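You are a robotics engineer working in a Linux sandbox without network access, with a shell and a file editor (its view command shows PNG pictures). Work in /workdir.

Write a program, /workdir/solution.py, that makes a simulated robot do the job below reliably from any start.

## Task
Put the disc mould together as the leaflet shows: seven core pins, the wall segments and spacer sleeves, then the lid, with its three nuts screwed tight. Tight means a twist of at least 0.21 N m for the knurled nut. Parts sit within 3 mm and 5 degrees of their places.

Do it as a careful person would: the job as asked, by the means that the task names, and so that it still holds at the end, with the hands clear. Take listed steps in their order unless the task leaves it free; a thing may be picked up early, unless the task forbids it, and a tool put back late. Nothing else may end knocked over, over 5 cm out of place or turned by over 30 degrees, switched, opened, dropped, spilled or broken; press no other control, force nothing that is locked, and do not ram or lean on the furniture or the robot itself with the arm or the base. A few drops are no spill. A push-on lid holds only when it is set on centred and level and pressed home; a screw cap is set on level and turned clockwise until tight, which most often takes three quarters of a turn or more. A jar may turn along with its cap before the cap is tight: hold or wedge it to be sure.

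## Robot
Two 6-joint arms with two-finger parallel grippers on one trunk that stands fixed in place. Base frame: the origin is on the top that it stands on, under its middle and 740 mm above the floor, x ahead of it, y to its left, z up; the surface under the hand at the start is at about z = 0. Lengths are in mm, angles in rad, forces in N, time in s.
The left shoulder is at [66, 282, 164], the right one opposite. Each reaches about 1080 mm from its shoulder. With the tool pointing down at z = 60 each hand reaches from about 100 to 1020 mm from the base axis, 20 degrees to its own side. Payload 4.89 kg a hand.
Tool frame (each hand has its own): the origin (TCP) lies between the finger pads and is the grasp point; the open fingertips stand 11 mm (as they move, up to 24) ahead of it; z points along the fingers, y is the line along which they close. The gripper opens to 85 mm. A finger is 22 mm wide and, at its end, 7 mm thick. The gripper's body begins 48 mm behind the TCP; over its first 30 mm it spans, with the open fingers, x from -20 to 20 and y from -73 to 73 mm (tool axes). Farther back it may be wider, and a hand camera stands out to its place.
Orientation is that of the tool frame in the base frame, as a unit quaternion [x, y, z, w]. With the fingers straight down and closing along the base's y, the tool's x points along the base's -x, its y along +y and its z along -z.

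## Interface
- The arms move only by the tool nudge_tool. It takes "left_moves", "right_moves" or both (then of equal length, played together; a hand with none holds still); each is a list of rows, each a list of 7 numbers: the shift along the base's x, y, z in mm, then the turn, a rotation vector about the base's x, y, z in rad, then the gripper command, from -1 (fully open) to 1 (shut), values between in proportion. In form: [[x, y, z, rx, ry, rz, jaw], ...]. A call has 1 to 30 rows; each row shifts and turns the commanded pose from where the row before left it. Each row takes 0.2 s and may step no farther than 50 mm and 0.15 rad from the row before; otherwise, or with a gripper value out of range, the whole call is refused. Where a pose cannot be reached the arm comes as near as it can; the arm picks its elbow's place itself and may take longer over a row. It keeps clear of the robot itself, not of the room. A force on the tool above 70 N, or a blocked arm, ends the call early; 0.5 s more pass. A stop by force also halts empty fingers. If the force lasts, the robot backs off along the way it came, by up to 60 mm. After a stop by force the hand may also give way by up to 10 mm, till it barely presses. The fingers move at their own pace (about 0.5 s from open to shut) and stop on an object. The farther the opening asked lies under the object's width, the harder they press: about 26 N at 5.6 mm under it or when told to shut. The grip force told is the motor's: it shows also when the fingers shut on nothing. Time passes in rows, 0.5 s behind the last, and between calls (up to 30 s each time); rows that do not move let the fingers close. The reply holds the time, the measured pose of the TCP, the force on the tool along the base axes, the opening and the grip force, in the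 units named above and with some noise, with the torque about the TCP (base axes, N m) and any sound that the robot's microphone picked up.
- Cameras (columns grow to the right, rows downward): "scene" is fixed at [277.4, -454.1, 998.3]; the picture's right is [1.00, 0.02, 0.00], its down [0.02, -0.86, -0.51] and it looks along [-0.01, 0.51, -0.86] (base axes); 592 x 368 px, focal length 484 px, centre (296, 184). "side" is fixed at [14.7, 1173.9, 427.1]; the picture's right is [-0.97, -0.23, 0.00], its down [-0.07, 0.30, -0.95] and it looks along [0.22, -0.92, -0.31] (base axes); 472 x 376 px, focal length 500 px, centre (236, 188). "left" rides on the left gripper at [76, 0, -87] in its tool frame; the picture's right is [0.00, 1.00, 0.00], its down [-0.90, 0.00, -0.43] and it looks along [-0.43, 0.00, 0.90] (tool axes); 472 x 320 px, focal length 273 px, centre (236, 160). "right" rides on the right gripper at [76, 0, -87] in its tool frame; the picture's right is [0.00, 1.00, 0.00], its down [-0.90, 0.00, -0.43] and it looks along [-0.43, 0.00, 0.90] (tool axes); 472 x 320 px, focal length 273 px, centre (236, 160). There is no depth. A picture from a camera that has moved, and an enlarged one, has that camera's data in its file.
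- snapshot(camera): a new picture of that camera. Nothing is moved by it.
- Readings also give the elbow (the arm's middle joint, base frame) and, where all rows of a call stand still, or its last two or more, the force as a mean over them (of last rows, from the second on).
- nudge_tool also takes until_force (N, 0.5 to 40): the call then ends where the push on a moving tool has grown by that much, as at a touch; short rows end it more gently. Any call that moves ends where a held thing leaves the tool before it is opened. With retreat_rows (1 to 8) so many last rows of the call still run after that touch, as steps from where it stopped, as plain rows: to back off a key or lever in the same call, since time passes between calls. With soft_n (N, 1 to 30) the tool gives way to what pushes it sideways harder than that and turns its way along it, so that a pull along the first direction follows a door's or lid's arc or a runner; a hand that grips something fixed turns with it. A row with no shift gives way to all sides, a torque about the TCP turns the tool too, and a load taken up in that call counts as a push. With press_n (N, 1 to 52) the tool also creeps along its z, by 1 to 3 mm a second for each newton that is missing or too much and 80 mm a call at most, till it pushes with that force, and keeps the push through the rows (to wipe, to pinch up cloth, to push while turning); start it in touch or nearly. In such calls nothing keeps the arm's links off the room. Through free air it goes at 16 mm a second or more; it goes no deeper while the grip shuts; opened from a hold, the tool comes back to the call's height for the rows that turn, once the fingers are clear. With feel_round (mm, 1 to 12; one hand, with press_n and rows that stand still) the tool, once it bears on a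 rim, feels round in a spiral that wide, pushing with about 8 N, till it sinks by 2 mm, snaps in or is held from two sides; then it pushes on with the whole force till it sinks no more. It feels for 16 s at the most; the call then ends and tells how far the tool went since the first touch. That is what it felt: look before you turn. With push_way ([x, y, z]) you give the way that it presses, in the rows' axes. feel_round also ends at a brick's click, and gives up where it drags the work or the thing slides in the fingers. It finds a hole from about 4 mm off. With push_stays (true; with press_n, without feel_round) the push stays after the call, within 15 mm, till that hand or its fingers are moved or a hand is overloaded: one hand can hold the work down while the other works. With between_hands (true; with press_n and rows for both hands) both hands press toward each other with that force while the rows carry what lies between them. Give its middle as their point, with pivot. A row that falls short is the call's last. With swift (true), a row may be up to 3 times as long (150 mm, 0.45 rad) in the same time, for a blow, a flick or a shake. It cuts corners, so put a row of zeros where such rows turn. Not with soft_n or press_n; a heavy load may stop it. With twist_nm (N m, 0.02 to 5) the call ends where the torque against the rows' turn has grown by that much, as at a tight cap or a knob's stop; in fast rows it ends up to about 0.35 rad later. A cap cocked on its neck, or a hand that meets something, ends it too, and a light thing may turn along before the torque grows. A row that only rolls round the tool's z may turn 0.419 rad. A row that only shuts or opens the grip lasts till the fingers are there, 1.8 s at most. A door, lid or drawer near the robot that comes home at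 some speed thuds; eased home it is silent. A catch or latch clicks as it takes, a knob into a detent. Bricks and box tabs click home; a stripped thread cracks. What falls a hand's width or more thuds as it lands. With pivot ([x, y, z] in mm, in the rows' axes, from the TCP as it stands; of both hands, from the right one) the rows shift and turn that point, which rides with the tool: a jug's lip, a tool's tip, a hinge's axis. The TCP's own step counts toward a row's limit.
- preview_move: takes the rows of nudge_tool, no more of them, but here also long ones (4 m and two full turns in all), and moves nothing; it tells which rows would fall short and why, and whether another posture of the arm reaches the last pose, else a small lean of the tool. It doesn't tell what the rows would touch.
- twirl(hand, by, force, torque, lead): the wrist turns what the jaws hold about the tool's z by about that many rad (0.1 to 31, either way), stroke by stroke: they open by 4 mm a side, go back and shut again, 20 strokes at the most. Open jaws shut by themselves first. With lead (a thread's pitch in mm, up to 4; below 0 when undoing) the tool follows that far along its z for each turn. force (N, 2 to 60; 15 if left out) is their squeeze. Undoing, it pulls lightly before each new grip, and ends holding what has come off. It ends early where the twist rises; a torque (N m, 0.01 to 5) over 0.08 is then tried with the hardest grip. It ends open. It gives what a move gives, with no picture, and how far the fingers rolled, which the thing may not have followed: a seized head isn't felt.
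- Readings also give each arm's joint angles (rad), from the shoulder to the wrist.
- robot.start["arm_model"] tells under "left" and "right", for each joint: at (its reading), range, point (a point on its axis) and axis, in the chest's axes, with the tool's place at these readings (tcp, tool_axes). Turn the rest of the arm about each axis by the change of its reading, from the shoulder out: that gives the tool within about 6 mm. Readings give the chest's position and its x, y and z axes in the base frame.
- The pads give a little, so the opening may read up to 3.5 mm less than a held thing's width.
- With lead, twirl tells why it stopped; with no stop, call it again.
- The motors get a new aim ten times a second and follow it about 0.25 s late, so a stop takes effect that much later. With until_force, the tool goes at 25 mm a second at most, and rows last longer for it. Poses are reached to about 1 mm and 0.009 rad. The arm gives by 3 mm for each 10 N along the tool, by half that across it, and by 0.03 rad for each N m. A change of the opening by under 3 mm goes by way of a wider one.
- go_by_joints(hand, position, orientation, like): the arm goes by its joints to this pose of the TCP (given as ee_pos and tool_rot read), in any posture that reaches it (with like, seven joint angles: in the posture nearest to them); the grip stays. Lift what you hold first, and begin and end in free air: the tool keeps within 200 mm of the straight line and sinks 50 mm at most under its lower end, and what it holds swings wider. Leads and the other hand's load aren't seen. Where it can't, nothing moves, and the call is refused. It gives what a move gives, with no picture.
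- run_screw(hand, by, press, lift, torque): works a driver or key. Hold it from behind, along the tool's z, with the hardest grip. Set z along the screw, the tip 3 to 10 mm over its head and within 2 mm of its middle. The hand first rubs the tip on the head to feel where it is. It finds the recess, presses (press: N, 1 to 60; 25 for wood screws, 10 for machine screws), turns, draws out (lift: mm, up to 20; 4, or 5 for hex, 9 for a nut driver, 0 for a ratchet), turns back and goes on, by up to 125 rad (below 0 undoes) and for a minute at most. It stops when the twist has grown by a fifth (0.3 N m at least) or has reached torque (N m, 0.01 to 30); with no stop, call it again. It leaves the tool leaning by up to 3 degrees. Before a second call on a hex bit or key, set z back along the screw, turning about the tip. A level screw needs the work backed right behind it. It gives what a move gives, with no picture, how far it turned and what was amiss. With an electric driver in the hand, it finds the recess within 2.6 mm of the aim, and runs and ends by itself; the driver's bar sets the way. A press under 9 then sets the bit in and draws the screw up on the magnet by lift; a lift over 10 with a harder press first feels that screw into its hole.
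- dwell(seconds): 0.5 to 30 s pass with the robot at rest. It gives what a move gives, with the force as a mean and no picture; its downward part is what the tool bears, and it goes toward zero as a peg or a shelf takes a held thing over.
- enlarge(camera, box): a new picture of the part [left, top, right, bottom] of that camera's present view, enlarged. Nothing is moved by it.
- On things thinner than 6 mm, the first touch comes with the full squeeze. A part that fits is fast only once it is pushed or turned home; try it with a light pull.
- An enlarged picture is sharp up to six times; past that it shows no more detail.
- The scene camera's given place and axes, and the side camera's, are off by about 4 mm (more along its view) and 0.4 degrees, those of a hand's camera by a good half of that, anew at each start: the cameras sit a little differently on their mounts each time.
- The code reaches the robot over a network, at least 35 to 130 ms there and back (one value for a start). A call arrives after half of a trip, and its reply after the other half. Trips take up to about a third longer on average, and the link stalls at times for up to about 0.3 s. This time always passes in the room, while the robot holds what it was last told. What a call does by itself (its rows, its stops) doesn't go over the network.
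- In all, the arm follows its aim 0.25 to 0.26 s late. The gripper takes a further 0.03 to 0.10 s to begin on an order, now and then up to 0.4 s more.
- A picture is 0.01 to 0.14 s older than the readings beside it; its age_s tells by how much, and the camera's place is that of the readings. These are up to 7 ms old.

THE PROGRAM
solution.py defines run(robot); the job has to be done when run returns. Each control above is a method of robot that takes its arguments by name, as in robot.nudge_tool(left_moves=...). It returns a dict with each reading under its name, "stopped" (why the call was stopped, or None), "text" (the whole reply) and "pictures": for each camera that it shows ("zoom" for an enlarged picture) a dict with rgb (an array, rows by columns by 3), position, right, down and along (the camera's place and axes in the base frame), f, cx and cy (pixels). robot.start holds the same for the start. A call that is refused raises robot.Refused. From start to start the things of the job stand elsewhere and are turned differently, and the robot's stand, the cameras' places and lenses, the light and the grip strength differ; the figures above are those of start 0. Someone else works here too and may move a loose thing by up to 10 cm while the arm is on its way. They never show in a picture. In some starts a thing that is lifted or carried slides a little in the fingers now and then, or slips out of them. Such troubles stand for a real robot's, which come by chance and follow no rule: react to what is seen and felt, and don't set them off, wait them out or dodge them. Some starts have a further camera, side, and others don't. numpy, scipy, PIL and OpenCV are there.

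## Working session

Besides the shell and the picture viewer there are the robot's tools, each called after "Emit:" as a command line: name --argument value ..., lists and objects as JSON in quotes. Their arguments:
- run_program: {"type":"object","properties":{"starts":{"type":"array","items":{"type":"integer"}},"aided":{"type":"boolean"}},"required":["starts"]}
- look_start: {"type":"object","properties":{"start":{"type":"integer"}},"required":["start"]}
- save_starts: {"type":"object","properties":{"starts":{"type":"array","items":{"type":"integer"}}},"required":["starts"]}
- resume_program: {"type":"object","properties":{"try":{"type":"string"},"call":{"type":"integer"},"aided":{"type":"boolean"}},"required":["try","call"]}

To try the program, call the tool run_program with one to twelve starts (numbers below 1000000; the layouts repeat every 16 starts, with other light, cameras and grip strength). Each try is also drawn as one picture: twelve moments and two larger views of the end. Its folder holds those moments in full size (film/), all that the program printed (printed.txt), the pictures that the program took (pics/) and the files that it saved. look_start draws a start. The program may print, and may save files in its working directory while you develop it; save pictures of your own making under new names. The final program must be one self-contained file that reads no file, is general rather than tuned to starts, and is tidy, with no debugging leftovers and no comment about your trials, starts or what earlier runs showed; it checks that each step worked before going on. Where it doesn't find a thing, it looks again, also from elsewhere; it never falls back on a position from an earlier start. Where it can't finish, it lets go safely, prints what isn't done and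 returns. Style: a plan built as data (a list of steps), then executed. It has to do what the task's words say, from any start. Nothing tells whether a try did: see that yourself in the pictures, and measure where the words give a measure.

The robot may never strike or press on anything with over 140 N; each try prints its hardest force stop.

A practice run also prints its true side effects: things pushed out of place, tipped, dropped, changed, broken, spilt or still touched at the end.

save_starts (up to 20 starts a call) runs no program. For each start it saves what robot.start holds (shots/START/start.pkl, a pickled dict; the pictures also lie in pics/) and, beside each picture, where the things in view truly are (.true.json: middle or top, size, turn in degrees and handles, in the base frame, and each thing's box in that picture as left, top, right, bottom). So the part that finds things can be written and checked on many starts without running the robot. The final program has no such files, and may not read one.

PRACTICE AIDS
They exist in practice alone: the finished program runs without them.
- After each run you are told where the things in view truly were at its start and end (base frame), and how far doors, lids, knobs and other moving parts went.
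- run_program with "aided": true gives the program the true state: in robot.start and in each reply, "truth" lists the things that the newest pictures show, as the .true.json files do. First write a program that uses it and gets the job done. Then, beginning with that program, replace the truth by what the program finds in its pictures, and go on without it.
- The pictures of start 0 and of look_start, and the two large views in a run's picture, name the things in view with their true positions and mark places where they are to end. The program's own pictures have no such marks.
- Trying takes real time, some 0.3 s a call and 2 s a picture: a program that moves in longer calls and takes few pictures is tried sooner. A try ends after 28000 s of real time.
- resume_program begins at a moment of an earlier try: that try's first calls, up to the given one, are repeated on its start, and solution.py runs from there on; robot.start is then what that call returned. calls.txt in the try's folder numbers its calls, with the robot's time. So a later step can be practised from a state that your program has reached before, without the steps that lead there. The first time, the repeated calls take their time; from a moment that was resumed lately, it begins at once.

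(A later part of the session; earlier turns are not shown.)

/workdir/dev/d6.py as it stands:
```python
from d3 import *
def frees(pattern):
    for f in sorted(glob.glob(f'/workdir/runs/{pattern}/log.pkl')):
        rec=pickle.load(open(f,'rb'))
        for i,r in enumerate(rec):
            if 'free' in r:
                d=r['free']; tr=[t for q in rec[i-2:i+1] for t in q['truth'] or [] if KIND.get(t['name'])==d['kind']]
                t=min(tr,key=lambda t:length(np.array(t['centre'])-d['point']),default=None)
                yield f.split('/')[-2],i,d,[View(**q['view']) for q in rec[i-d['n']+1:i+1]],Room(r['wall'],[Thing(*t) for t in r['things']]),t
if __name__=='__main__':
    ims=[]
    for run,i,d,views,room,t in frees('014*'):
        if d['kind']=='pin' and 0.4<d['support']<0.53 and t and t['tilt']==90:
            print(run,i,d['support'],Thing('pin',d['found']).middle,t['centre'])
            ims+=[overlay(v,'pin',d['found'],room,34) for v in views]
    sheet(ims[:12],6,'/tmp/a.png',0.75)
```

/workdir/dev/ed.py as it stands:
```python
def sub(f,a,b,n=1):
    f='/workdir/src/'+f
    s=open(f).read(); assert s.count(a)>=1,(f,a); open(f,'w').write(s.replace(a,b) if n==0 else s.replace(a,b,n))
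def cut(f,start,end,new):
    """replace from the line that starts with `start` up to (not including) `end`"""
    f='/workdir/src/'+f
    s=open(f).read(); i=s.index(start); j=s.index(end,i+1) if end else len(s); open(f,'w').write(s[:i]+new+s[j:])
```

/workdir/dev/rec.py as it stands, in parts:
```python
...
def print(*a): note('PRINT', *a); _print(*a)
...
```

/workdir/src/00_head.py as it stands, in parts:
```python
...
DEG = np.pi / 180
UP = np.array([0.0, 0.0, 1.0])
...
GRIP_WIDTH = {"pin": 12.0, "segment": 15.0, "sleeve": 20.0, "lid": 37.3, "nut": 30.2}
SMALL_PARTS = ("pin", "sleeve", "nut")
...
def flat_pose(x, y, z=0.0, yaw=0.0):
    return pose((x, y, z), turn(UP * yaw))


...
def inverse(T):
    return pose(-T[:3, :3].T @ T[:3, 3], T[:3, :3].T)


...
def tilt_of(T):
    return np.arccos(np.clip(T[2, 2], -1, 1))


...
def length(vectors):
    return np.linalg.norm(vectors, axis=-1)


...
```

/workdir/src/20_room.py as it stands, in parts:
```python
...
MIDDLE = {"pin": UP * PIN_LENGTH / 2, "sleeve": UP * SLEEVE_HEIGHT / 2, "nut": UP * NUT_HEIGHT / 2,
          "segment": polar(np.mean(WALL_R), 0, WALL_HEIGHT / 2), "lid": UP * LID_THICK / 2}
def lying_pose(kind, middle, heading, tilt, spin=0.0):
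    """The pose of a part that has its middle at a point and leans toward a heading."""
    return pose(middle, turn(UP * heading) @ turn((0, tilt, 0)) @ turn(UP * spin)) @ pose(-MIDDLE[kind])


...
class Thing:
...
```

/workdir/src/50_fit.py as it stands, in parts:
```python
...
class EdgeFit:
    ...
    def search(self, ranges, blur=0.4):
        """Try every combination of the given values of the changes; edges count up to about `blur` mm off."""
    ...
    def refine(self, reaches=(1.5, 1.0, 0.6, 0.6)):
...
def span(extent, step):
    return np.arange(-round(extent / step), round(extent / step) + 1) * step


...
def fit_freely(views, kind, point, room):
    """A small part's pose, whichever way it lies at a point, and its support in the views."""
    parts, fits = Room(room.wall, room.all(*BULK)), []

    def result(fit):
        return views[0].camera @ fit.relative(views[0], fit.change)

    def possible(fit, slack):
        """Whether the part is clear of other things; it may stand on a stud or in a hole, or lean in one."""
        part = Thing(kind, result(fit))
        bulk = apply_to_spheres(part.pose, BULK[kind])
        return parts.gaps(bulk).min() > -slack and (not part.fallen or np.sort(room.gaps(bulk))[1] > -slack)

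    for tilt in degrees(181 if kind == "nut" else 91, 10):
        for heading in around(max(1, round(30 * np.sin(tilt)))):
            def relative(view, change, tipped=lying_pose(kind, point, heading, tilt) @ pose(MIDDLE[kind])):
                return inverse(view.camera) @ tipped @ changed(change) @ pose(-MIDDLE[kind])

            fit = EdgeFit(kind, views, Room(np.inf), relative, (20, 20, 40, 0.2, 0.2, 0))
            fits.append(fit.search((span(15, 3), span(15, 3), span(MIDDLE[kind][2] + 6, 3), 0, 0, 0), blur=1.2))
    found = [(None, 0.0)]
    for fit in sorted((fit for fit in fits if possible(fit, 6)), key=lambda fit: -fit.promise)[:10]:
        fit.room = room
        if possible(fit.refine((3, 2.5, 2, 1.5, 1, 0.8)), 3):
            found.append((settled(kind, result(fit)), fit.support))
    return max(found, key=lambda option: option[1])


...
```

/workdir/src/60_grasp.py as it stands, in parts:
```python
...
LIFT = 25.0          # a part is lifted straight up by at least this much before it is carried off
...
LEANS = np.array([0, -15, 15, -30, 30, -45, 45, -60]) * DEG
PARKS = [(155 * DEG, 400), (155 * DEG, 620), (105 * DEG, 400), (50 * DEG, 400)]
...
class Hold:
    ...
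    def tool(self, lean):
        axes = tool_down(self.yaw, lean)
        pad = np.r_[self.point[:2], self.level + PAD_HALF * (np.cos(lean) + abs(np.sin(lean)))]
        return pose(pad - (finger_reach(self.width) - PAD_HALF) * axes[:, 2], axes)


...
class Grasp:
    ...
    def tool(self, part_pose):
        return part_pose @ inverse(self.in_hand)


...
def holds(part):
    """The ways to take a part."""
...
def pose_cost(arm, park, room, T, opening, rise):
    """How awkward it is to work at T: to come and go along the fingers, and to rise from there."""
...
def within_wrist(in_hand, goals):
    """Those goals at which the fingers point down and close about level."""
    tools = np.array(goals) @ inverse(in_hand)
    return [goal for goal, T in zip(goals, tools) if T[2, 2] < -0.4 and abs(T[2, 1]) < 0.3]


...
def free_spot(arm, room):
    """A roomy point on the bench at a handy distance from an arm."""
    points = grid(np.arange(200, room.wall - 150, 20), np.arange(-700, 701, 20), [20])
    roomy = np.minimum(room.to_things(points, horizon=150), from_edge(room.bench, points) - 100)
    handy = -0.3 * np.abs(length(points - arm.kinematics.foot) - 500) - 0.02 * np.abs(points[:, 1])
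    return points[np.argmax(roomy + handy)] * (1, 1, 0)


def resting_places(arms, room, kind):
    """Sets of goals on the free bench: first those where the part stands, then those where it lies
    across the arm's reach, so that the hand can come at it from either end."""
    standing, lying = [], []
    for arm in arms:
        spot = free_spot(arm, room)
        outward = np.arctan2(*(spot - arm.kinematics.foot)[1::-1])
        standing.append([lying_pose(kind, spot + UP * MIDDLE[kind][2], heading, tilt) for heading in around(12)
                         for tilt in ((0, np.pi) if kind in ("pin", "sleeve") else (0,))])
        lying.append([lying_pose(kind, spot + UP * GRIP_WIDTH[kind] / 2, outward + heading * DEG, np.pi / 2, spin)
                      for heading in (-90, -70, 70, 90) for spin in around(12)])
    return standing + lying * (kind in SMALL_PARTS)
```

View /tmp/a.png

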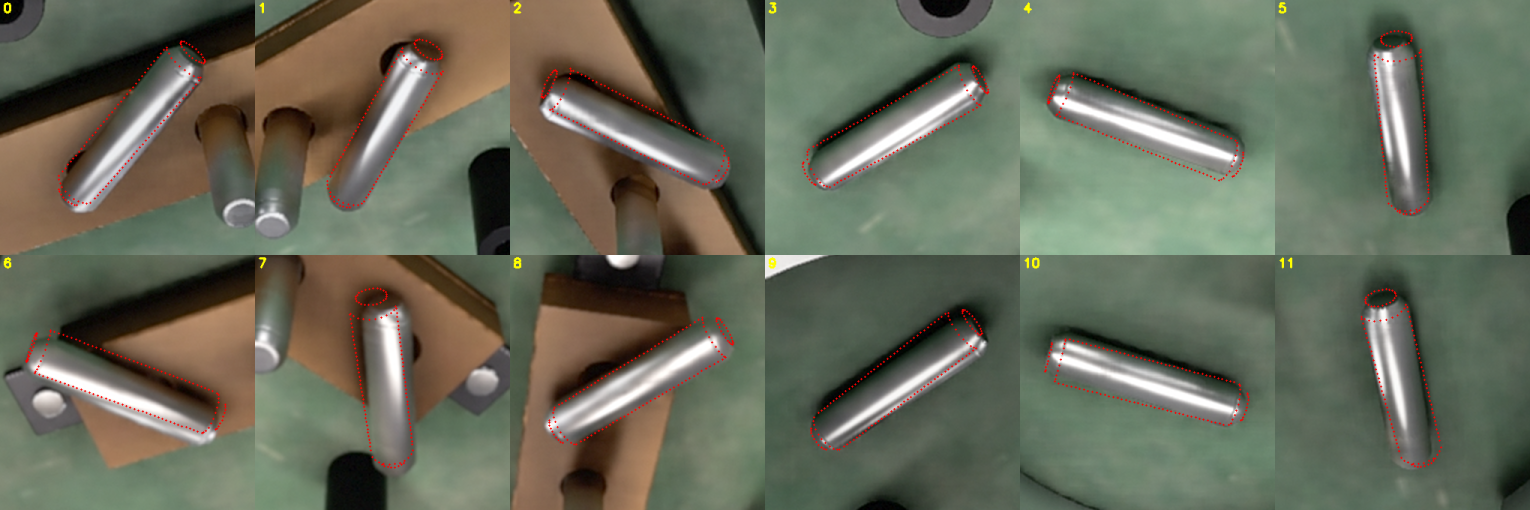

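```bash
cd /workdir/dev && python - <<'E'
from ed import *
sub('50_fit.py','''        if possible(fit.refine((3, 2.5, 2, 1.5, 1, 0.8)), 3):
''','''        fit.search((*[span(3, 1)] * 3, *[span(7.5 * DEG, 2.5 * DEG)] * 2, 0), blur=0.5)
        if possible(fit.refine((1.5, 1, 1, 0.8)), 3):
''')
cut('60_grasp.py','def resting_places',None,'''def can_stand_up(arms, room, part, standing):
    """Whether a lying part can be taken in a way that turns it upright."""
    return any(pose_cost(arm, PARKS[0], room, hold.tool(lean), round(hold.width + 18), LIFT) < np.inf
               for hold, lean in product(holds(part), LEANS) if within_wrist(inverse(hold.tool(lean)) @ part.pose, standing)
               for arm in arms)


def resting_places(arms, room, kind):
    """Sets of goals on the free bench: first where the part stands, then where it lies ready to be stood up."""
    spots = [free_spot(arm, room) for arm in arms]
    for spot in spots:
        standing = [lying_pose(kind, spot + UP * MIDDLE[kind][2], heading, tilt)
                    for heading in around(12) for tilt in ((0, np.pi) if kind in ("pin", "sleeve") else (0,))]
        yield standing
    for spot in spots if kind in SMALL_PARTS else ():
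        lying = [lying_pose(kind, spot + UP * GRIP_WIDTH[kind] / 2, heading, np.pi / 2) for heading in around(12)]
        yield [T @ flat_pose(0, 0, 0, spin) for T in lying if can_stand_up(arms, room, Thing(kind, T), standing)
               for spin in around(12)]
''')
sub('60_grasp.py','np.array(goals) @ inverse(in_hand)','np.reshape(goals, (-1, 4, 4)) @ inverse(in_hand)')
sub('60_grasp.py','np.arange(200, room.wall - 150, 20)','np.arange(280, room.wall - 150, 20)')
E
cat > d7.py <<'E'
from d6 import *
for n,(run,i,d,views,room,t) in enumerate(frees(sys.argv[2])):
    if n%2!=int(sys.argv[1]): continue
    k=d['kind']
    if k=='nut' and d['support']>0.6: continue
    if k=='sleeve' and d['support']>0.7 or k!='pin' and d['support']<0.24: continue
    t0=time.time(); T,s=fit_freely(views,k,np.maximum(d['point'],(-1e9,-1e9,9)),room)
    e=length(Thing(k,T).middle-t['centre']) if t and T is not None else 99
    print(f"{k[0]} {d['support']:.2f}>{s:.2f} e{min(e,99):.1f} t{tilt_of(T)/DEG if T is not None else -1:.0f};",end=' ',flush=True)
print(f'{time.time()-t0:.0f}s')
E
export OMP_NUM_THREADS=1 OPENBLAS_NUM_THREADS=1; (timeout 570 python d7.py 0 '014*' > /tmp/o1 2>&1 & timeout 570 python d7.py 1 '014*' > /tmp/o2 2>&1; wait); cat /tmp/o1 /tmp/o2
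```

```text
p 0.73>0.72 e1.2 t0; s 0.56>0.30 e99.0 t48; p 0.42>0.00 e99.0 t-1; p 0.68>0.68 e0.8 t90; p 0.45>0.54 e0.6 t90; p 0.76>0.76 e0.8 t90; s 0.32>0.29 e8.7 t64; s 0.27>0.25 e99.0 t48; s 0.31>0.29 e99.0 t90; p 0.74>0.74 e0.8 t90; p 0.46>0.29 e18.3 t59; p 0.42>0.00 e99.0 t-1; p 0.77>0.76 e1.0 t0; p 0.68>0.67 e0.7 t90; p 0.33>0.25 e25.8 t46; 21s
p 0.52>0.68 e0.5 t90; s 0.29>0.28 e99.0 t90; n 0.28>0.25 e99.0 t69; p 0.72>0.69 e1.1 t0; n 0.24>0.25 e99.0 t112; p 0.62>0.62 e0.7 t90; s 0.35>0.37 e99.0 t90; p 0.54>0.55 e1.1 t90; n 0.26>0.26 e99.0 t71; p 0.53>0.63 e1.0 t90; s 0.33>0.35 e45.9 t57; p 0.62>0.42 e3.4 t90; p 0.73>0.73 e0.7 t90; p 0.31>0.26 e21.9 t61; p 0.74>0.74 e1.0 t0; p 0.60>0.73 e0.3 t90; s 0.33>0.70 e1.1 t90; s 0.34>0.33 e9.6 t59; 13s
```

```bash
cd /workdir && ls -la . src dev && wc -l src/*.py && cat dev/build.sh
```

```text
.:
total 140
drwxr-xr-x 10 agent agent  4096 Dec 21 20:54 .
drwxr-xr-x 22 root  root   4096 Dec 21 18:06 ..
drwxr-xr-x  2 agent agent  4096 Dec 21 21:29 __pycache__
drwxr-xr-x  2 agent agent  4096 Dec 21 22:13 dev
drwxr-xr-x  3 agent agent  4096 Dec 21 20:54 old
drwxr-xr-x  2 agent agent  4096 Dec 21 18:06 pics
drwxr-xr-x 50 agent agent  4096 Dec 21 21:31 runs
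drwxr-xr-x 18 agent agent  4096 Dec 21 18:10 shots
-rw-r--r--  1 agent agent 90328 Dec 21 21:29 solution.py
drwxr-xr-x  2 agent agent  4096 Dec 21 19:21 src
drwxr-xr-x  3 agent agent  4096 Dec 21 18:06 start0

dev:
total 20104
drwxr-xr-x  2 agent agent    4096 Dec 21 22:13 .
drwxr-xr-x 10 agent agent    4096 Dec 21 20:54 ..
-rw-r--r--  1 agent agent 3149774 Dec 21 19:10 a.png
-rw-r--r--  1 agent agent    1522 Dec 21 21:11 a1.py
-rw-r--r--  1 agent agent    1245 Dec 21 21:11 a2.py
-rw-r--r--  1 agent agent    1635 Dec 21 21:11 a3.py
-rw-r--r--  1 agent agent     274 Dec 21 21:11 a4.py
-rw-r--r--  1 agent agent    1939 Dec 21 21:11 a5.py
-rw-r--r--  1 agent agent 3318103 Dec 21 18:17 b.png
-rw-r--r--  1 agent agent     450 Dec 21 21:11 b1.py
-rw-r--r--  1 agent agent    1171 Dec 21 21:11 b2.py
-rw-r--r--  1 agent agent     822 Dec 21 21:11 b3.py
-rw-r--r--  1 agent agent     895 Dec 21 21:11 b4.py
-rw-r--r--  1 agent agent    2006 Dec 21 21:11 b5.py
-rw-r--r--  1 agent agent    1622 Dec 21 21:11 b6.py
-rwxr-xr-x  1 agent agent     193 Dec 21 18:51 build.sh
-rw-r--r--  1 agent agent 2695549 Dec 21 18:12 c.png
-rw-r--r--  1 agent agent     512 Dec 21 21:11 c1.py
-rw-r--r--  1 agent agent     855 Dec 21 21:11 c2.py
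-rw-r--r--  1 agent agent     176 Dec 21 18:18 corr0.npy
-rw-r--r--  1 agent agent    2045 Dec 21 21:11 d1.py
-rw-r--r--  1 agent agent     497 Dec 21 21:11 d2.py
-rw-r--r--  1 agent agent     817 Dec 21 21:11 d3.py
-rw-r--r--  1 agent agent     575 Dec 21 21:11 d4.py
-rw-r--r--  1 agent agent    1527 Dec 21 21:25 d5.py
-rw-r--r--  1 agent agent     913 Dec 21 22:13 d6.py
-rw-r--r--  1 agent agent     591 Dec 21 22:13 d7.py
-rw-r--r--  1 agent agent     407 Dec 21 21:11 ed.py
-rw-r--r--  1 agent agent    1261 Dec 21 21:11 fake.py
-rw-r--r--  1 agent agent    2742 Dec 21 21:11 fitbase.py
-rw-r--r--  1 agent agent    1889 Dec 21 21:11 g.py
-rw-r--r--  1 agent agent    1032 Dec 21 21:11 lib.py
-rw-r--r--  1 agent agent    5163 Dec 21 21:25 rec.py
-rw-r--r--  1 agent agent     726 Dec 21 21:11 rect.py
-rw-r--r--  1 agent agent 2680213 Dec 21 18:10 sc0.png
-rw-r--r--  1 agent agent 2854389 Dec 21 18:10 sc1.png
-rw-r--r--  1 agent agent 2919118 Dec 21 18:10 sc2.png
-rw-r--r--  1 agent agent 2753885 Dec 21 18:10 sc3.png
-rw-r--r--  1 agent agent    1889 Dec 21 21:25 t_chaos.py
-rw-r--r--  1 agent agent    2932 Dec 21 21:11 t_self.py
-rw-r--r--  1 agent agent      19 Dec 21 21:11 t_short.py
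-rw-r--r--  1 agent agent     759 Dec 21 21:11 t_survey.py
-rw-r--r--  1 agent agent     598 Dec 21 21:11 v.py
-rw-r--r--  1 agent agent    3514 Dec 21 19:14 world0.pkl
-rw-r--r--  1 agent agent    3514 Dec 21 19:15 world1.pkl
-rw-r--r--  1 agent agent    3514 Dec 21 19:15 world10.pkl
-rw-r--r--  1 agent agent    3514 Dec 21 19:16 world11.pkl
-rw-r--r--  1 agent agent    3514 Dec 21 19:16 world12.pkl
-rw-r--r--  1 agent agent    3514 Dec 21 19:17 world14.pkl
-rw-r--r--  1 agent agent    3514 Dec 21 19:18 world15.pkl
-rw-r--r--  1 agent agent    3514 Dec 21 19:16 world2.pkl
-rw-r--r--  1 agent agent    3514 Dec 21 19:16 world3.pkl
-rw-r--r--  1 agent agent    3514 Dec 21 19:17 world5.pkl
-rw-r--r--  1 agent agent    3514 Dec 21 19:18 world7.pkl
-rw-r--r--  1 agent agent    3514 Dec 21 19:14 world9.pkl

src:
total 108
drwxr-xr-x  2 agent agent  4096 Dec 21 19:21 .
drwxr-xr-x 10 agent agent  4096 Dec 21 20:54 ..
-rw-r--r--  1 agent agent  5284 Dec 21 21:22 00_head.py
-rw-r--r--  1 agent agent  6053 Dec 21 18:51 10_kin.py
-rw-r--r--  1 agent agent  5858 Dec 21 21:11 20_room.py
-rw-r--r--  1 agent agent  6794 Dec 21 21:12 25_view.py
-rw-r--r--  1 agent agent 10568 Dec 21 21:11 30_arm.py
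-rw-r--r--  1 agent agent  7359 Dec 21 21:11 40_find.py
-rw-r--r--  1 agent agent 12842 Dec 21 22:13 50_fit.py
-rw-r--r--  1 agent agent  8039 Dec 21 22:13 60_grasp.py
-rw-r--r--  1 agent agent 21160 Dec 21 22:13 70_job.py
  178 src/00_head.py
  116 src/10_kin.py
  147 src/20_room.py
  148 src/25_view.py
  221 src/30_arm.py
  148 src/40_find.py
  236 src/50_fit.py
  177 src/60_grasp.py
  423 src/70_job.py
 1794 total
#!/bin/bash
# dev/build.sh            -> final solution.py
# dev/build.sh x.py ...   -> src + the given dev files
cd /workdir; cat src/*.py "$@" > solution.py; python -m py_compile solution.py
```

```bash
cd /workdir && cat src/00_head.py src/10_kin.py src/20_room.py
```

```text
"""Assemble the disc mould: core pins, wall segments, spacer sleeves, lid, knurled nuts.

Lengths are in mm and angles in rad; a pose is a 4 x 4 matrix in the base frame.
A part's own frame has its origin in the middle of its foot and z along its axis;
for a wall segment the origin is the centre of its arc and x points to its middle.
"""
from contextlib import suppress
from dataclasses import dataclass, field, replace
from functools import cached_property, lru_cache
from itertools import chain, islice, product

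import cv2
import numpy as np
from scipy import fft, ndimage
from scipy.optimize import least_squares
from scipy.spatial.transform import Rotation

DEG = np.pi / 180
UP = np.array([0.0, 0.0, 1.0])

# The mould's base, in a frame whose x points from its middle to a stud.
PLATE_R, PLATE_TOP = 130.0, 14.0
DISC_R, DISC_TOP = 74.2, 26.3
RING_R, RING_TOP = (91.0, 97.0), 22.0
HOLE_PITCH, HOLE_R, HOLE_FLOOR = 38.0, 7.4, 4.0
HOLE_ANGLES = np.arange(30, 390, 60) * DEG
STUD_PITCH, STUD_R, STUD_TOP = 113.0, 4.0, 74.0
STUD_ANGLES = np.array([0, 120, 240]) * DEG
BOLT_PITCH, BOLT_TOP = 115.0, 19.0

# The parts.
PIN_R, PIN_LENGTH, PIN_FLAT_R, PIN_TAPER = 5.9, 54.0, 3.9, 3.0
WALL_R, WALL_HEIGHT, WALL_HALF_ARC = (76.0, 90.0), 36.0, 59.3 * DEG
SLEEVE_R, SLEEVE_HEIGHT, SLEEVE_BORE_R = 9.8, 36.0, 5.4
LID_R, LID_THICK, EAR_R, EAR_HOLE_R, LID_HOLE_R = 89.7, 6.0, 13.5, 5.1, 6.8
KNOB_R, KNOB_TOP = 18.5, 38.0
NUT_R, NUT_HEIGHT, NUT_BORE_R, NUT_LEAD = 15.3, 16.0, 4.6, 1.25
NUT_COLLAR_R, NUT_COLLAR_HEIGHT = 9.0, 6.0
GRIP_WIDTH = {"pin": 12.0, "segment": 15.0, "sleeve": 20.0, "lid": 37.3, "nut": 30.2}
SMALL_PARTS = ("pin", "sleeve", "nut")
LID_SEAT = PLATE_TOP + WALL_HEIGHT
NUT_SEAT = LID_SEAT + LID_THICK
NUT_ON_THREAD = 64.5

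# The pin rack and the leaflet's stand.
RACK_HALF, RACK_TOP, RACK_PITCH, RACK_FLOOR = (135.0, 19.5), 20.0, 38.0, 5.0
RACK_TABS = (157.0, 11.0)
LEAFLET_HALF_WIDTH, LEAFLET_DEPTH, LEAFLET_TOP = 211.0, 193.0, 265.0


class Trouble(Exception):
    """Something did not go as planned; the step may be tried again."""


class NoWay(Trouble):
    """The arm cannot get there; nothing has moved."""


class Lost(Trouble):
    """A part is not where it should be."""

    def __init__(self, part, how):
        super().__init__(f"a {part.kind} {how}")
        self.part = part


class Gone(Trouble):
    """A part is nowhere on the bench; another try is of no use."""


# ---------------------------------------------------------------- geometry

def pose(position=(0, 0, 0), rotation=np.eye(3)):
    T = np.eye(4)
    T[:3, :3], T[:3, 3] = rotation, position
    return T


def turn(vector):
    return Rotation.from_rotvec(vector).as_matrix()


def flat_pose(x, y, z=0.0, yaw=0.0):
    return pose((x, y, z), turn(UP * yaw))


def shifted(T, offset):
    return pose(T[:3, 3] + offset, T[:3, :3])


def inverse(T):
    return pose(-T[:3, :3].T @ T[:3, 3], T[:3, :3].T)


def apply(T, points):
    return np.asarray(points, float) @ T[:3, :3].T + T[:3, 3]


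def apply_to_spheres(T, spheres):
    return np.c_[apply(T, spheres[:, :3]), spheres[:, 3]]


def spheres_at(points, radius):
    return np.c_[points, np.full(len(points), radius)]


def between(A, B, share):
    return pose(A[:3, 3] + share * (B[:3, 3] - A[:3, 3]), turn(share * turn_between(A, B)) @ A[:3, :3])


def turn_between(A, B):
    """The rotation vector, in base axes, that takes pose A's axes to pose B's."""
    return Rotation.from_matrix(B[:3, :3] @ A[:3, :3].T).as_rotvec()


def yaw_of(T):
    return np.arctan2(T[1, 0], T[0, 0])


def tilt_of(T):
    return np.arccos(np.clip(T[2, 2], -1, 1))


def heading_of(T):
    """The direction in which a pose's z leans."""
    return np.arctan2(T[1, 2], T[0, 2])


def wrap(angle, period=2 * np.pi):
    return (angle + period / 2) % period - period / 2


def polar(radius, angle, z=0.0):
    angle = np.asarray(angle, float)
    return np.stack(np.broadcast_arrays(radius * np.cos(angle), radius * np.sin(angle), z), -1)


def around(count):
    return np.arange(count) * 2 * np.pi / count


def length(vectors):
    return np.linalg.norm(vectors, axis=-1)


def unit(vectors):
    return vectors / np.maximum(length(vectors), 1e-9)[..., None]


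def grid(xs, ys, zs):
    return np.stack(np.meshgrid(xs, ys, zs, indexing="ij"), -1).reshape(-1, 3)


def tool_down(yaw=0.0, lean=0.0):
    """Tool axes with the fingers down; a positive lean points them away from the camera."""
    return turn(UP * yaw) @ turn((0, -lean, 0)) @ np.diag([-1.0, 1.0, -1.0])


def from_outside(*gaps):
    """Signed distance to a solid, from the signed distances to its mutually square faces."""
    gaps = np.stack(np.broadcast_arrays(*gaps), -1)
    return length(np.maximum(gaps, 0)) + np.minimum(gaps.max(-1), 0)


def to_cylinder(p, radius, foot, top, centre=(0.0, 0.0)):
    across = np.hypot(p[..., 0] - centre[0], p[..., 1] - centre[1])
    return from_outside(across - radius, np.maximum(foot - p[..., 2], p[..., 2] - top))


def to_box(p, low, high):
    return from_outside(*(np.maximum(low[i] - p[..., i], p[..., i] - high[i]) for i in range(3)))


def to_capsule(p, start, end, radius):
    axis = end - start
    share = np.clip((p - start) @ axis / max(axis @ axis, 1e-9), 0, 1)
    return length(p - start - share[..., None] * axis) - radius


# ---------------------------------------------------------------- the robot's shape

UPPER_ARM, FOREARM, WRIST_LINK, WRIST_TO_TCP = 425.0, 392.0, 100.0, 242.0
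SHOULDER_OFFSET, ELBOW_OFFSET, WRIST_OFFSET = 138.0, 7.0, 134.0
FULL_OPENING = 85.0
BEARING_LIMIT, ROLL_LIMIT = 166 * DEG, 170 * DEG
CAMERA_MOUNT = pose((75.55, 0, -87.6), np.array([[0, -0.9022, -0.4313], [1, 0, 0], [0, -0.4313, 0.9022]]))
HAND_CAPSULES = [((0, 0, -170), (0, 0, -80), 50.0), ((0, -45, -45), (0, 45, -45), 35.0),
                 ((0, -42, 0), (0, 42, 0), 20.0), ((0, 0, -110), (81, 0, -98), 30.0)]
TRUNK = [(np.array([0.0, 0.0, 0.0]), np.array([0.0, 0.0, 30.0]), 48.0),
         (np.array([25.0, 0.0, 90.0]), np.array([-100.0, 0.0, 90.0]), 38.0),
         (np.array([-10.0, 0.0, 100.0]), np.array([-150.0, 0.0, 850.0]), 25.0)]


def finger_reach(opening):
    """How far the fingertips stand ahead of the TCP."""
    return 24 - 57 + np.sqrt(57 ** 2 - (opening / 2 - 6) ** 2)


@lru_cache(maxsize=None)
def hand_spheres(opening):
    """Gripper and camera as spheres in the tool frame: rows of x, y, z, radius."""
    half, tip = opening / 2, finger_reach(opening)
    groups = []
    for side in (-1, 1):
        groups += [(grid([-9, 0, 9], side * (half + np.array([2, 5])), tip - np.array([2, 9, 16, 26, 36])), 2),
                   (grid([-7, 7], [side * (half + 9)], [tip - 22, tip - 30]), 5),
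                   (grid([-7, 7], [side * (half + 14)], [tip - 40]), 7),
                   (grid([-9, 9], [side * (half + 20)], [tip - 54]), 11),
                   (grid([-8, 8], [side * (37 + half * 0.55)], [-68, -85]), 13)]
    groups += [(grid([0], [-18, 18], [-68]), 20),
               (grid([0], [0], [-105, -135, -165]), 44),
               (grid([-38], [-9, 9], [-95, -116]), 17),
               (grid([55], [0], [-112]), 18),
               (grid([81], [-9, 9], [-98]), 22)]
    return np.vstack([spheres_at(points, radius) for points, radius in groups])


class Kinematics:
    """Closed-form model of one arm in its elbow-up posture.

    A stance is (bearing of the arm's plane, radius of the wrist in it, height of the TCP,
    pitch, sideways lean, roll). Straight lines between stances keep within the joints' ranges.
    """

    def __init__(self, foot, shoulder_height):
        self.foot = np.array([foot[0], foot[1], 0.0])
        self.hub = self.foot + UP * shoulder_height
        self.side = -np.sign(foot[1])

    def stance(self, T):
        axis = T[:3, 2]
        wrist = T[:3, 3] - WRIST_TO_TCP * axis - self.foot
        radius = np.sqrt(max(wrist[0] ** 2 + wrist[1] ** 2 - WRIST_OFFSET ** 2, 0.0))
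        bearing = wrap(np.arctan2(wrist[1], wrist[0]) - np.arctan2(self.side * WRIST_OFFSET, radius))
        outward, sideways = polar(1, [bearing, bearing + np.pi / 2])
        pitch = np.arctan2(axis @ outward, -axis[2])
        lean = np.arcsin(np.clip(axis @ sideways, -1, 1))
        back = -np.cos(pitch) * outward - np.sin(pitch) * UP
        roll = np.arctan2(np.cross(axis, back) @ T[:3, 0], back @ T[:3, 0])
        return np.array([bearing, radius, T[2, 3], pitch, lean, roll])

    def tool(self, stance):
        bearing, radius, height, pitch, lean, roll = stance
        outward, sideways = polar(1, [bearing, bearing + np.pi / 2])
        back = -np.cos(pitch) * outward - np.sin(pitch) * UP
        axis = np.cos(lean) * (np.sin(pitch) * outward - np.cos(pitch) * UP) + np.sin(lean) * sideways
        x = np.cos(roll) * back + np.sin(roll) * np.cross(axis, back)
        position = self.foot + radius * outward + self.side * WRIST_OFFSET * sideways + WRIST_TO_TCP * axis
        position[2] = height
        return pose(position, np.array([x, np.cross(axis, x), axis]).T)

    def links(self, T, strict=True):
        """Capsules from the foot to the flange; if strict, None where the joints cannot take the pose."""
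        bearing, radius, _, pitch, _, roll = self.stance(T)
        outward, sideways = polar(1, [bearing, bearing + np.pi / 2])
        sideways = sideways * self.side
        wrist = T[:3, 3] - WRIST_TO_TCP * T[:3, 2]
        knuckle = wrist - WRIST_LINK * (np.cos(pitch) * outward + np.sin(pitch) * UP)
        out, rise = (knuckle - self.hub) @ outward, knuckle[2] - self.hub[2]
        span = np.hypot(out, rise)
        bend = (UPPER_ARM ** 2 + span ** 2 - FOREARM ** 2) / (2 * UPPER_ARM * span)
        slope = np.arctan2(rise, out) + np.arccos(np.clip(bend, -1, 1))
        if strict and not (abs(bearing) < BEARING_LIMIT and abs(roll) < ROLL_LIMIT and radius > 60
                           and 130 < span < UPPER_ARM + FOREARM - 8 and -15 * DEG < slope < 178 * DEG):
            return None
        shoulder = self.hub + SHOULDER_OFFSET * sideways
        elbow = self.hub + UPPER_ARM * (np.cos(slope) * outward + np.sin(slope) * UP)
        forearm_end = knuckle - (WRIST_OFFSET - ELBOW_OFFSET) * sideways
        return [(self.foot, self.foot + 10 * UP, 76.0),
                (self.foot, self.hub + 15 * UP, 62.0),
                (self.hub, shoulder + 15 * sideways, 62.0),
                (shoulder, elbow + SHOULDER_OFFSET * sideways, 56.0),
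                (elbow + (SHOULDER_OFFSET + 15) * sideways, elbow, 62.0),
                (elbow + ELBOW_OFFSET * sideways, forearm_end, 42.0),
                (forearm_end - 15 * sideways, knuckle, 44.0),
                (knuckle - 0.15 * (wrist - knuckle), wrist, 44.0),
                (wrist - 15 * T[:3, 2], wrist + 70 * T[:3, 2], 44.0)]


def capsule_spheres(capsules, count=5):
    return np.vstack([spheres_at(np.linspace(a, b, count), radius) for a, b, radius in capsules])


def to_capsules(p, capsules):
    return np.min([to_capsule(p, *capsule) for capsule in capsules], axis=0)


def own_clearance(links, held):
    """The least gap between the outer end of an arm (spheres `held`) and its own inner links."""
    wrist = capsule_spheres(links[6:], 3)
    outer = np.vstack([held, wrist])
    return min((to_capsules(outer[:, :3], links[:4]) - outer[:, 3]).min(),
               (to_capsule(held[:, :3], *links[5]) - held[:, 3]).min())



# ---------------------------------------------------------------- the things on the bench

def to_pin(p):
    return to_cylinder(p, PIN_R, 0, PIN_LENGTH)


def to_sleeve(p):
    return to_cylinder(p, SLEEVE_R, 0, SLEEVE_HEIGHT)


def to_nut(p):
    return np.minimum(to_cylinder(p, NUT_R, NUT_COLLAR_HEIGHT, NUT_HEIGHT), to_cylinder(p, NUT_COLLAR_R, 0, NUT_HEIGHT))


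def to_segment(p):
    radius, angle = np.hypot(p[..., 0], p[..., 1]), np.abs(np.arctan2(p[..., 1], p[..., 0]))
    return from_outside(np.maximum(WALL_R[0] - radius, radius - WALL_R[1]),
                        np.maximum(-p[..., 2], p[..., 2] - WALL_HEIGHT),
                        radius * np.sin(np.clip(angle - WALL_HALF_ARC, -np.pi / 2, np.pi / 2)))


def to_lid(p):
    ears = [to_cylinder(p, EAR_R, 0, LID_THICK, polar(radius, angle))
            for angle in STUD_ANGLES for radius in (STUD_PITCH - EAR_R, STUD_PITCH)]
    return np.min(ears + [to_cylinder(p, LID_R, 0, LID_THICK), to_cylinder(p, KNOB_R, 0, KNOB_TOP)], axis=0)


def to_mould(p):
    studs = [to_cylinder(p, STUD_R, 0, STUD_TOP, polar(STUD_PITCH, angle)) for angle in STUD_ANGLES]
    bolts = [to_cylinder(p, 9, 0, BOLT_TOP, polar(BOLT_PITCH, angle + 60 * DEG)) for angle in STUD_ANGLES]
    steps = [to_cylinder(p, radius, 0, top)
             for radius, top in ((PLATE_R, PLATE_TOP), (RING_R[1], RING_TOP), (DISC_R, DISC_TOP))]
    return np.min(studs + bolts + steps, axis=0)


def to_rack_tabs(p):
    return to_box(np.abs(p), (RACK_HALF[0], -RACK_TABS[1], 0), (*RACK_TABS, 10))


def to_rack(p):
    return np.minimum(to_rack_tabs(p), to_box(p, (-RACK_HALF[0], -RACK_HALF[1], 0), (*RACK_HALF, RACK_TOP)))


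def to_leaflet(p):
    """The leaning board and all under it; the origin is the middle of its front edge, x points back."""
    slope = p @ unit(np.array([-LEAFLET_TOP, 0, LEAFLET_DEPTH])) - 6
    return np.maximum(slope, to_box(p, (-6, -LEAFLET_HALF_WIDTH, 0), (LEAFLET_DEPTH, LEAFLET_HALF_WIDTH, LEAFLET_TOP)))


def to_unseen(p):
    """Stands for whatever may be on the bench until it has been looked at."""
    return p[..., 2] - LEAFLET_TOP


# For each kind: the signed distance to it, and how far it extends from its origin.
SOLIDS = {"pin": (to_pin, 55), "sleeve": (to_sleeve, 38), "nut": (to_nut, 23), "segment": (to_segment, 97),
          "lid": (to_lid, 128), "mould": (to_mould, 140), "rack": (to_rack, 160), "rack tabs": (to_rack_tabs, 160),
          "leaflet": (to_leaflet, 390), "unseen": (to_unseen, np.inf)}

# Spheres that stand for a part while it is carried.
BULK = {"pin": spheres_at(grid([0], [0], np.linspace(6, 48, 5)), PIN_R),
        "sleeve": spheres_at(grid([0], [0], [10, 18, 26]), SLEEVE_R),
        "nut": spheres_at(polar(8, around(6), 8), 8),
        "segment": spheres_at(np.vstack([polar(83, np.linspace(-55, 55, 13) * DEG, z) for z in (7, 29)]), 7),
        "lid": spheres_at(np.vstack([polar(radius, around(count), 4)
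                                     for radius, count in ((40, 8), (86, 24), (105, 3), (122, 3))]), 4)}


MIDDLE = {"pin": UP * PIN_LENGTH / 2, "sleeve": UP * SLEEVE_HEIGHT / 2, "nut": UP * NUT_HEIGHT / 2,
          "segment": polar(np.mean(WALL_R), 0, WALL_HEIGHT / 2), "lid": UP * LID_THICK / 2}


def lying_pose(kind, middle, heading, tilt, spin=0.0):
    """The pose of a part that has its middle at a point and leans toward a heading."""
    return pose(middle, turn(UP * heading) @ turn((0, tilt, 0)) @ turn(UP * spin)) @ pose(-MIDDLE[kind])


def middle_height(kind, tilt):
    """How high a part's middle is when it rests on the bench."""
    return MIDDLE[kind][2] * abs(np.cos(tilt)) + GRIP_WIDTH[kind] / 2 * np.sin(tilt)


def settled(kind, T):
    """A small part's measured pose, made straight and put on the bench where it nearly is.
    Both ends of a pin or sleeve are alike; the lower one counts as its foot."""
    middle, heading, tilt = apply(T, MIDDLE[kind]), heading_of(T), tilt_of(T)
    if kind != "nut" and tilt > np.pi / 2:
        heading, tilt = heading + np.pi, np.pi - tilt
    askew = wrap(tilt, np.pi / 2)
    if abs(askew) < (3 if kind == "pin" and tilt < 1 else 10) * DEG:
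        tilt -= askew
    if middle[2] < middle_height(kind, tilt) + 3:
        middle[2] = middle_height(kind, tilt)
    return lying_pose(kind, middle, heading, tilt)


@dataclass(eq=False)
class Thing:
    kind: str
    pose: np.ndarray
    placed: bool = False
    just_found: bool = False

    @property
    def middle(self):
        return apply(self.pose, MIDDLE.get(self.kind, 5 * UP))

    @property
    def fallen(self):
        return tilt_of(self.pose) > 20 * DEG

    def distance(self, points):
        return SOLIDS[self.kind][0](apply(inverse(self.pose), points))


@dataclass
class Room:
    wall: float
    things: list = field(default_factory=list)
    bench: np.ndarray = None

    def without(self, *things):
        return Room(self.wall, [thing for thing in self.things if thing not in things], self.bench)

    def forget(self, *things):
        self.things[:] = self.without(*things).things

    def all(self, *kinds):
        return [thing for thing in self.things if thing.kind in kinds]

    def loose(self, *kinds):
        return [thing for thing in self.all(*kinds) if not thing.placed]

    def to_things(self, points, horizon=120.0):
        gap = np.full(len(points), horizon)
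        for thing in self.things:
            near = length(points - thing.pose[:3, 3]) < SOLIDS[thing.kind][1] + horizon
            if near.any():
                gap[near] = np.minimum(gap[near], thing.distance(points[near]))
        return gap

    def gaps(self, spheres):
        """The free space around each sphere: to the things, the bench and the wall behind it."""
        points = spheres[:, :3]
        return np.min([self.to_things(points), points[:, 2], self.wall - points[:, 0]], axis=0) - spheres[:, 3]
```

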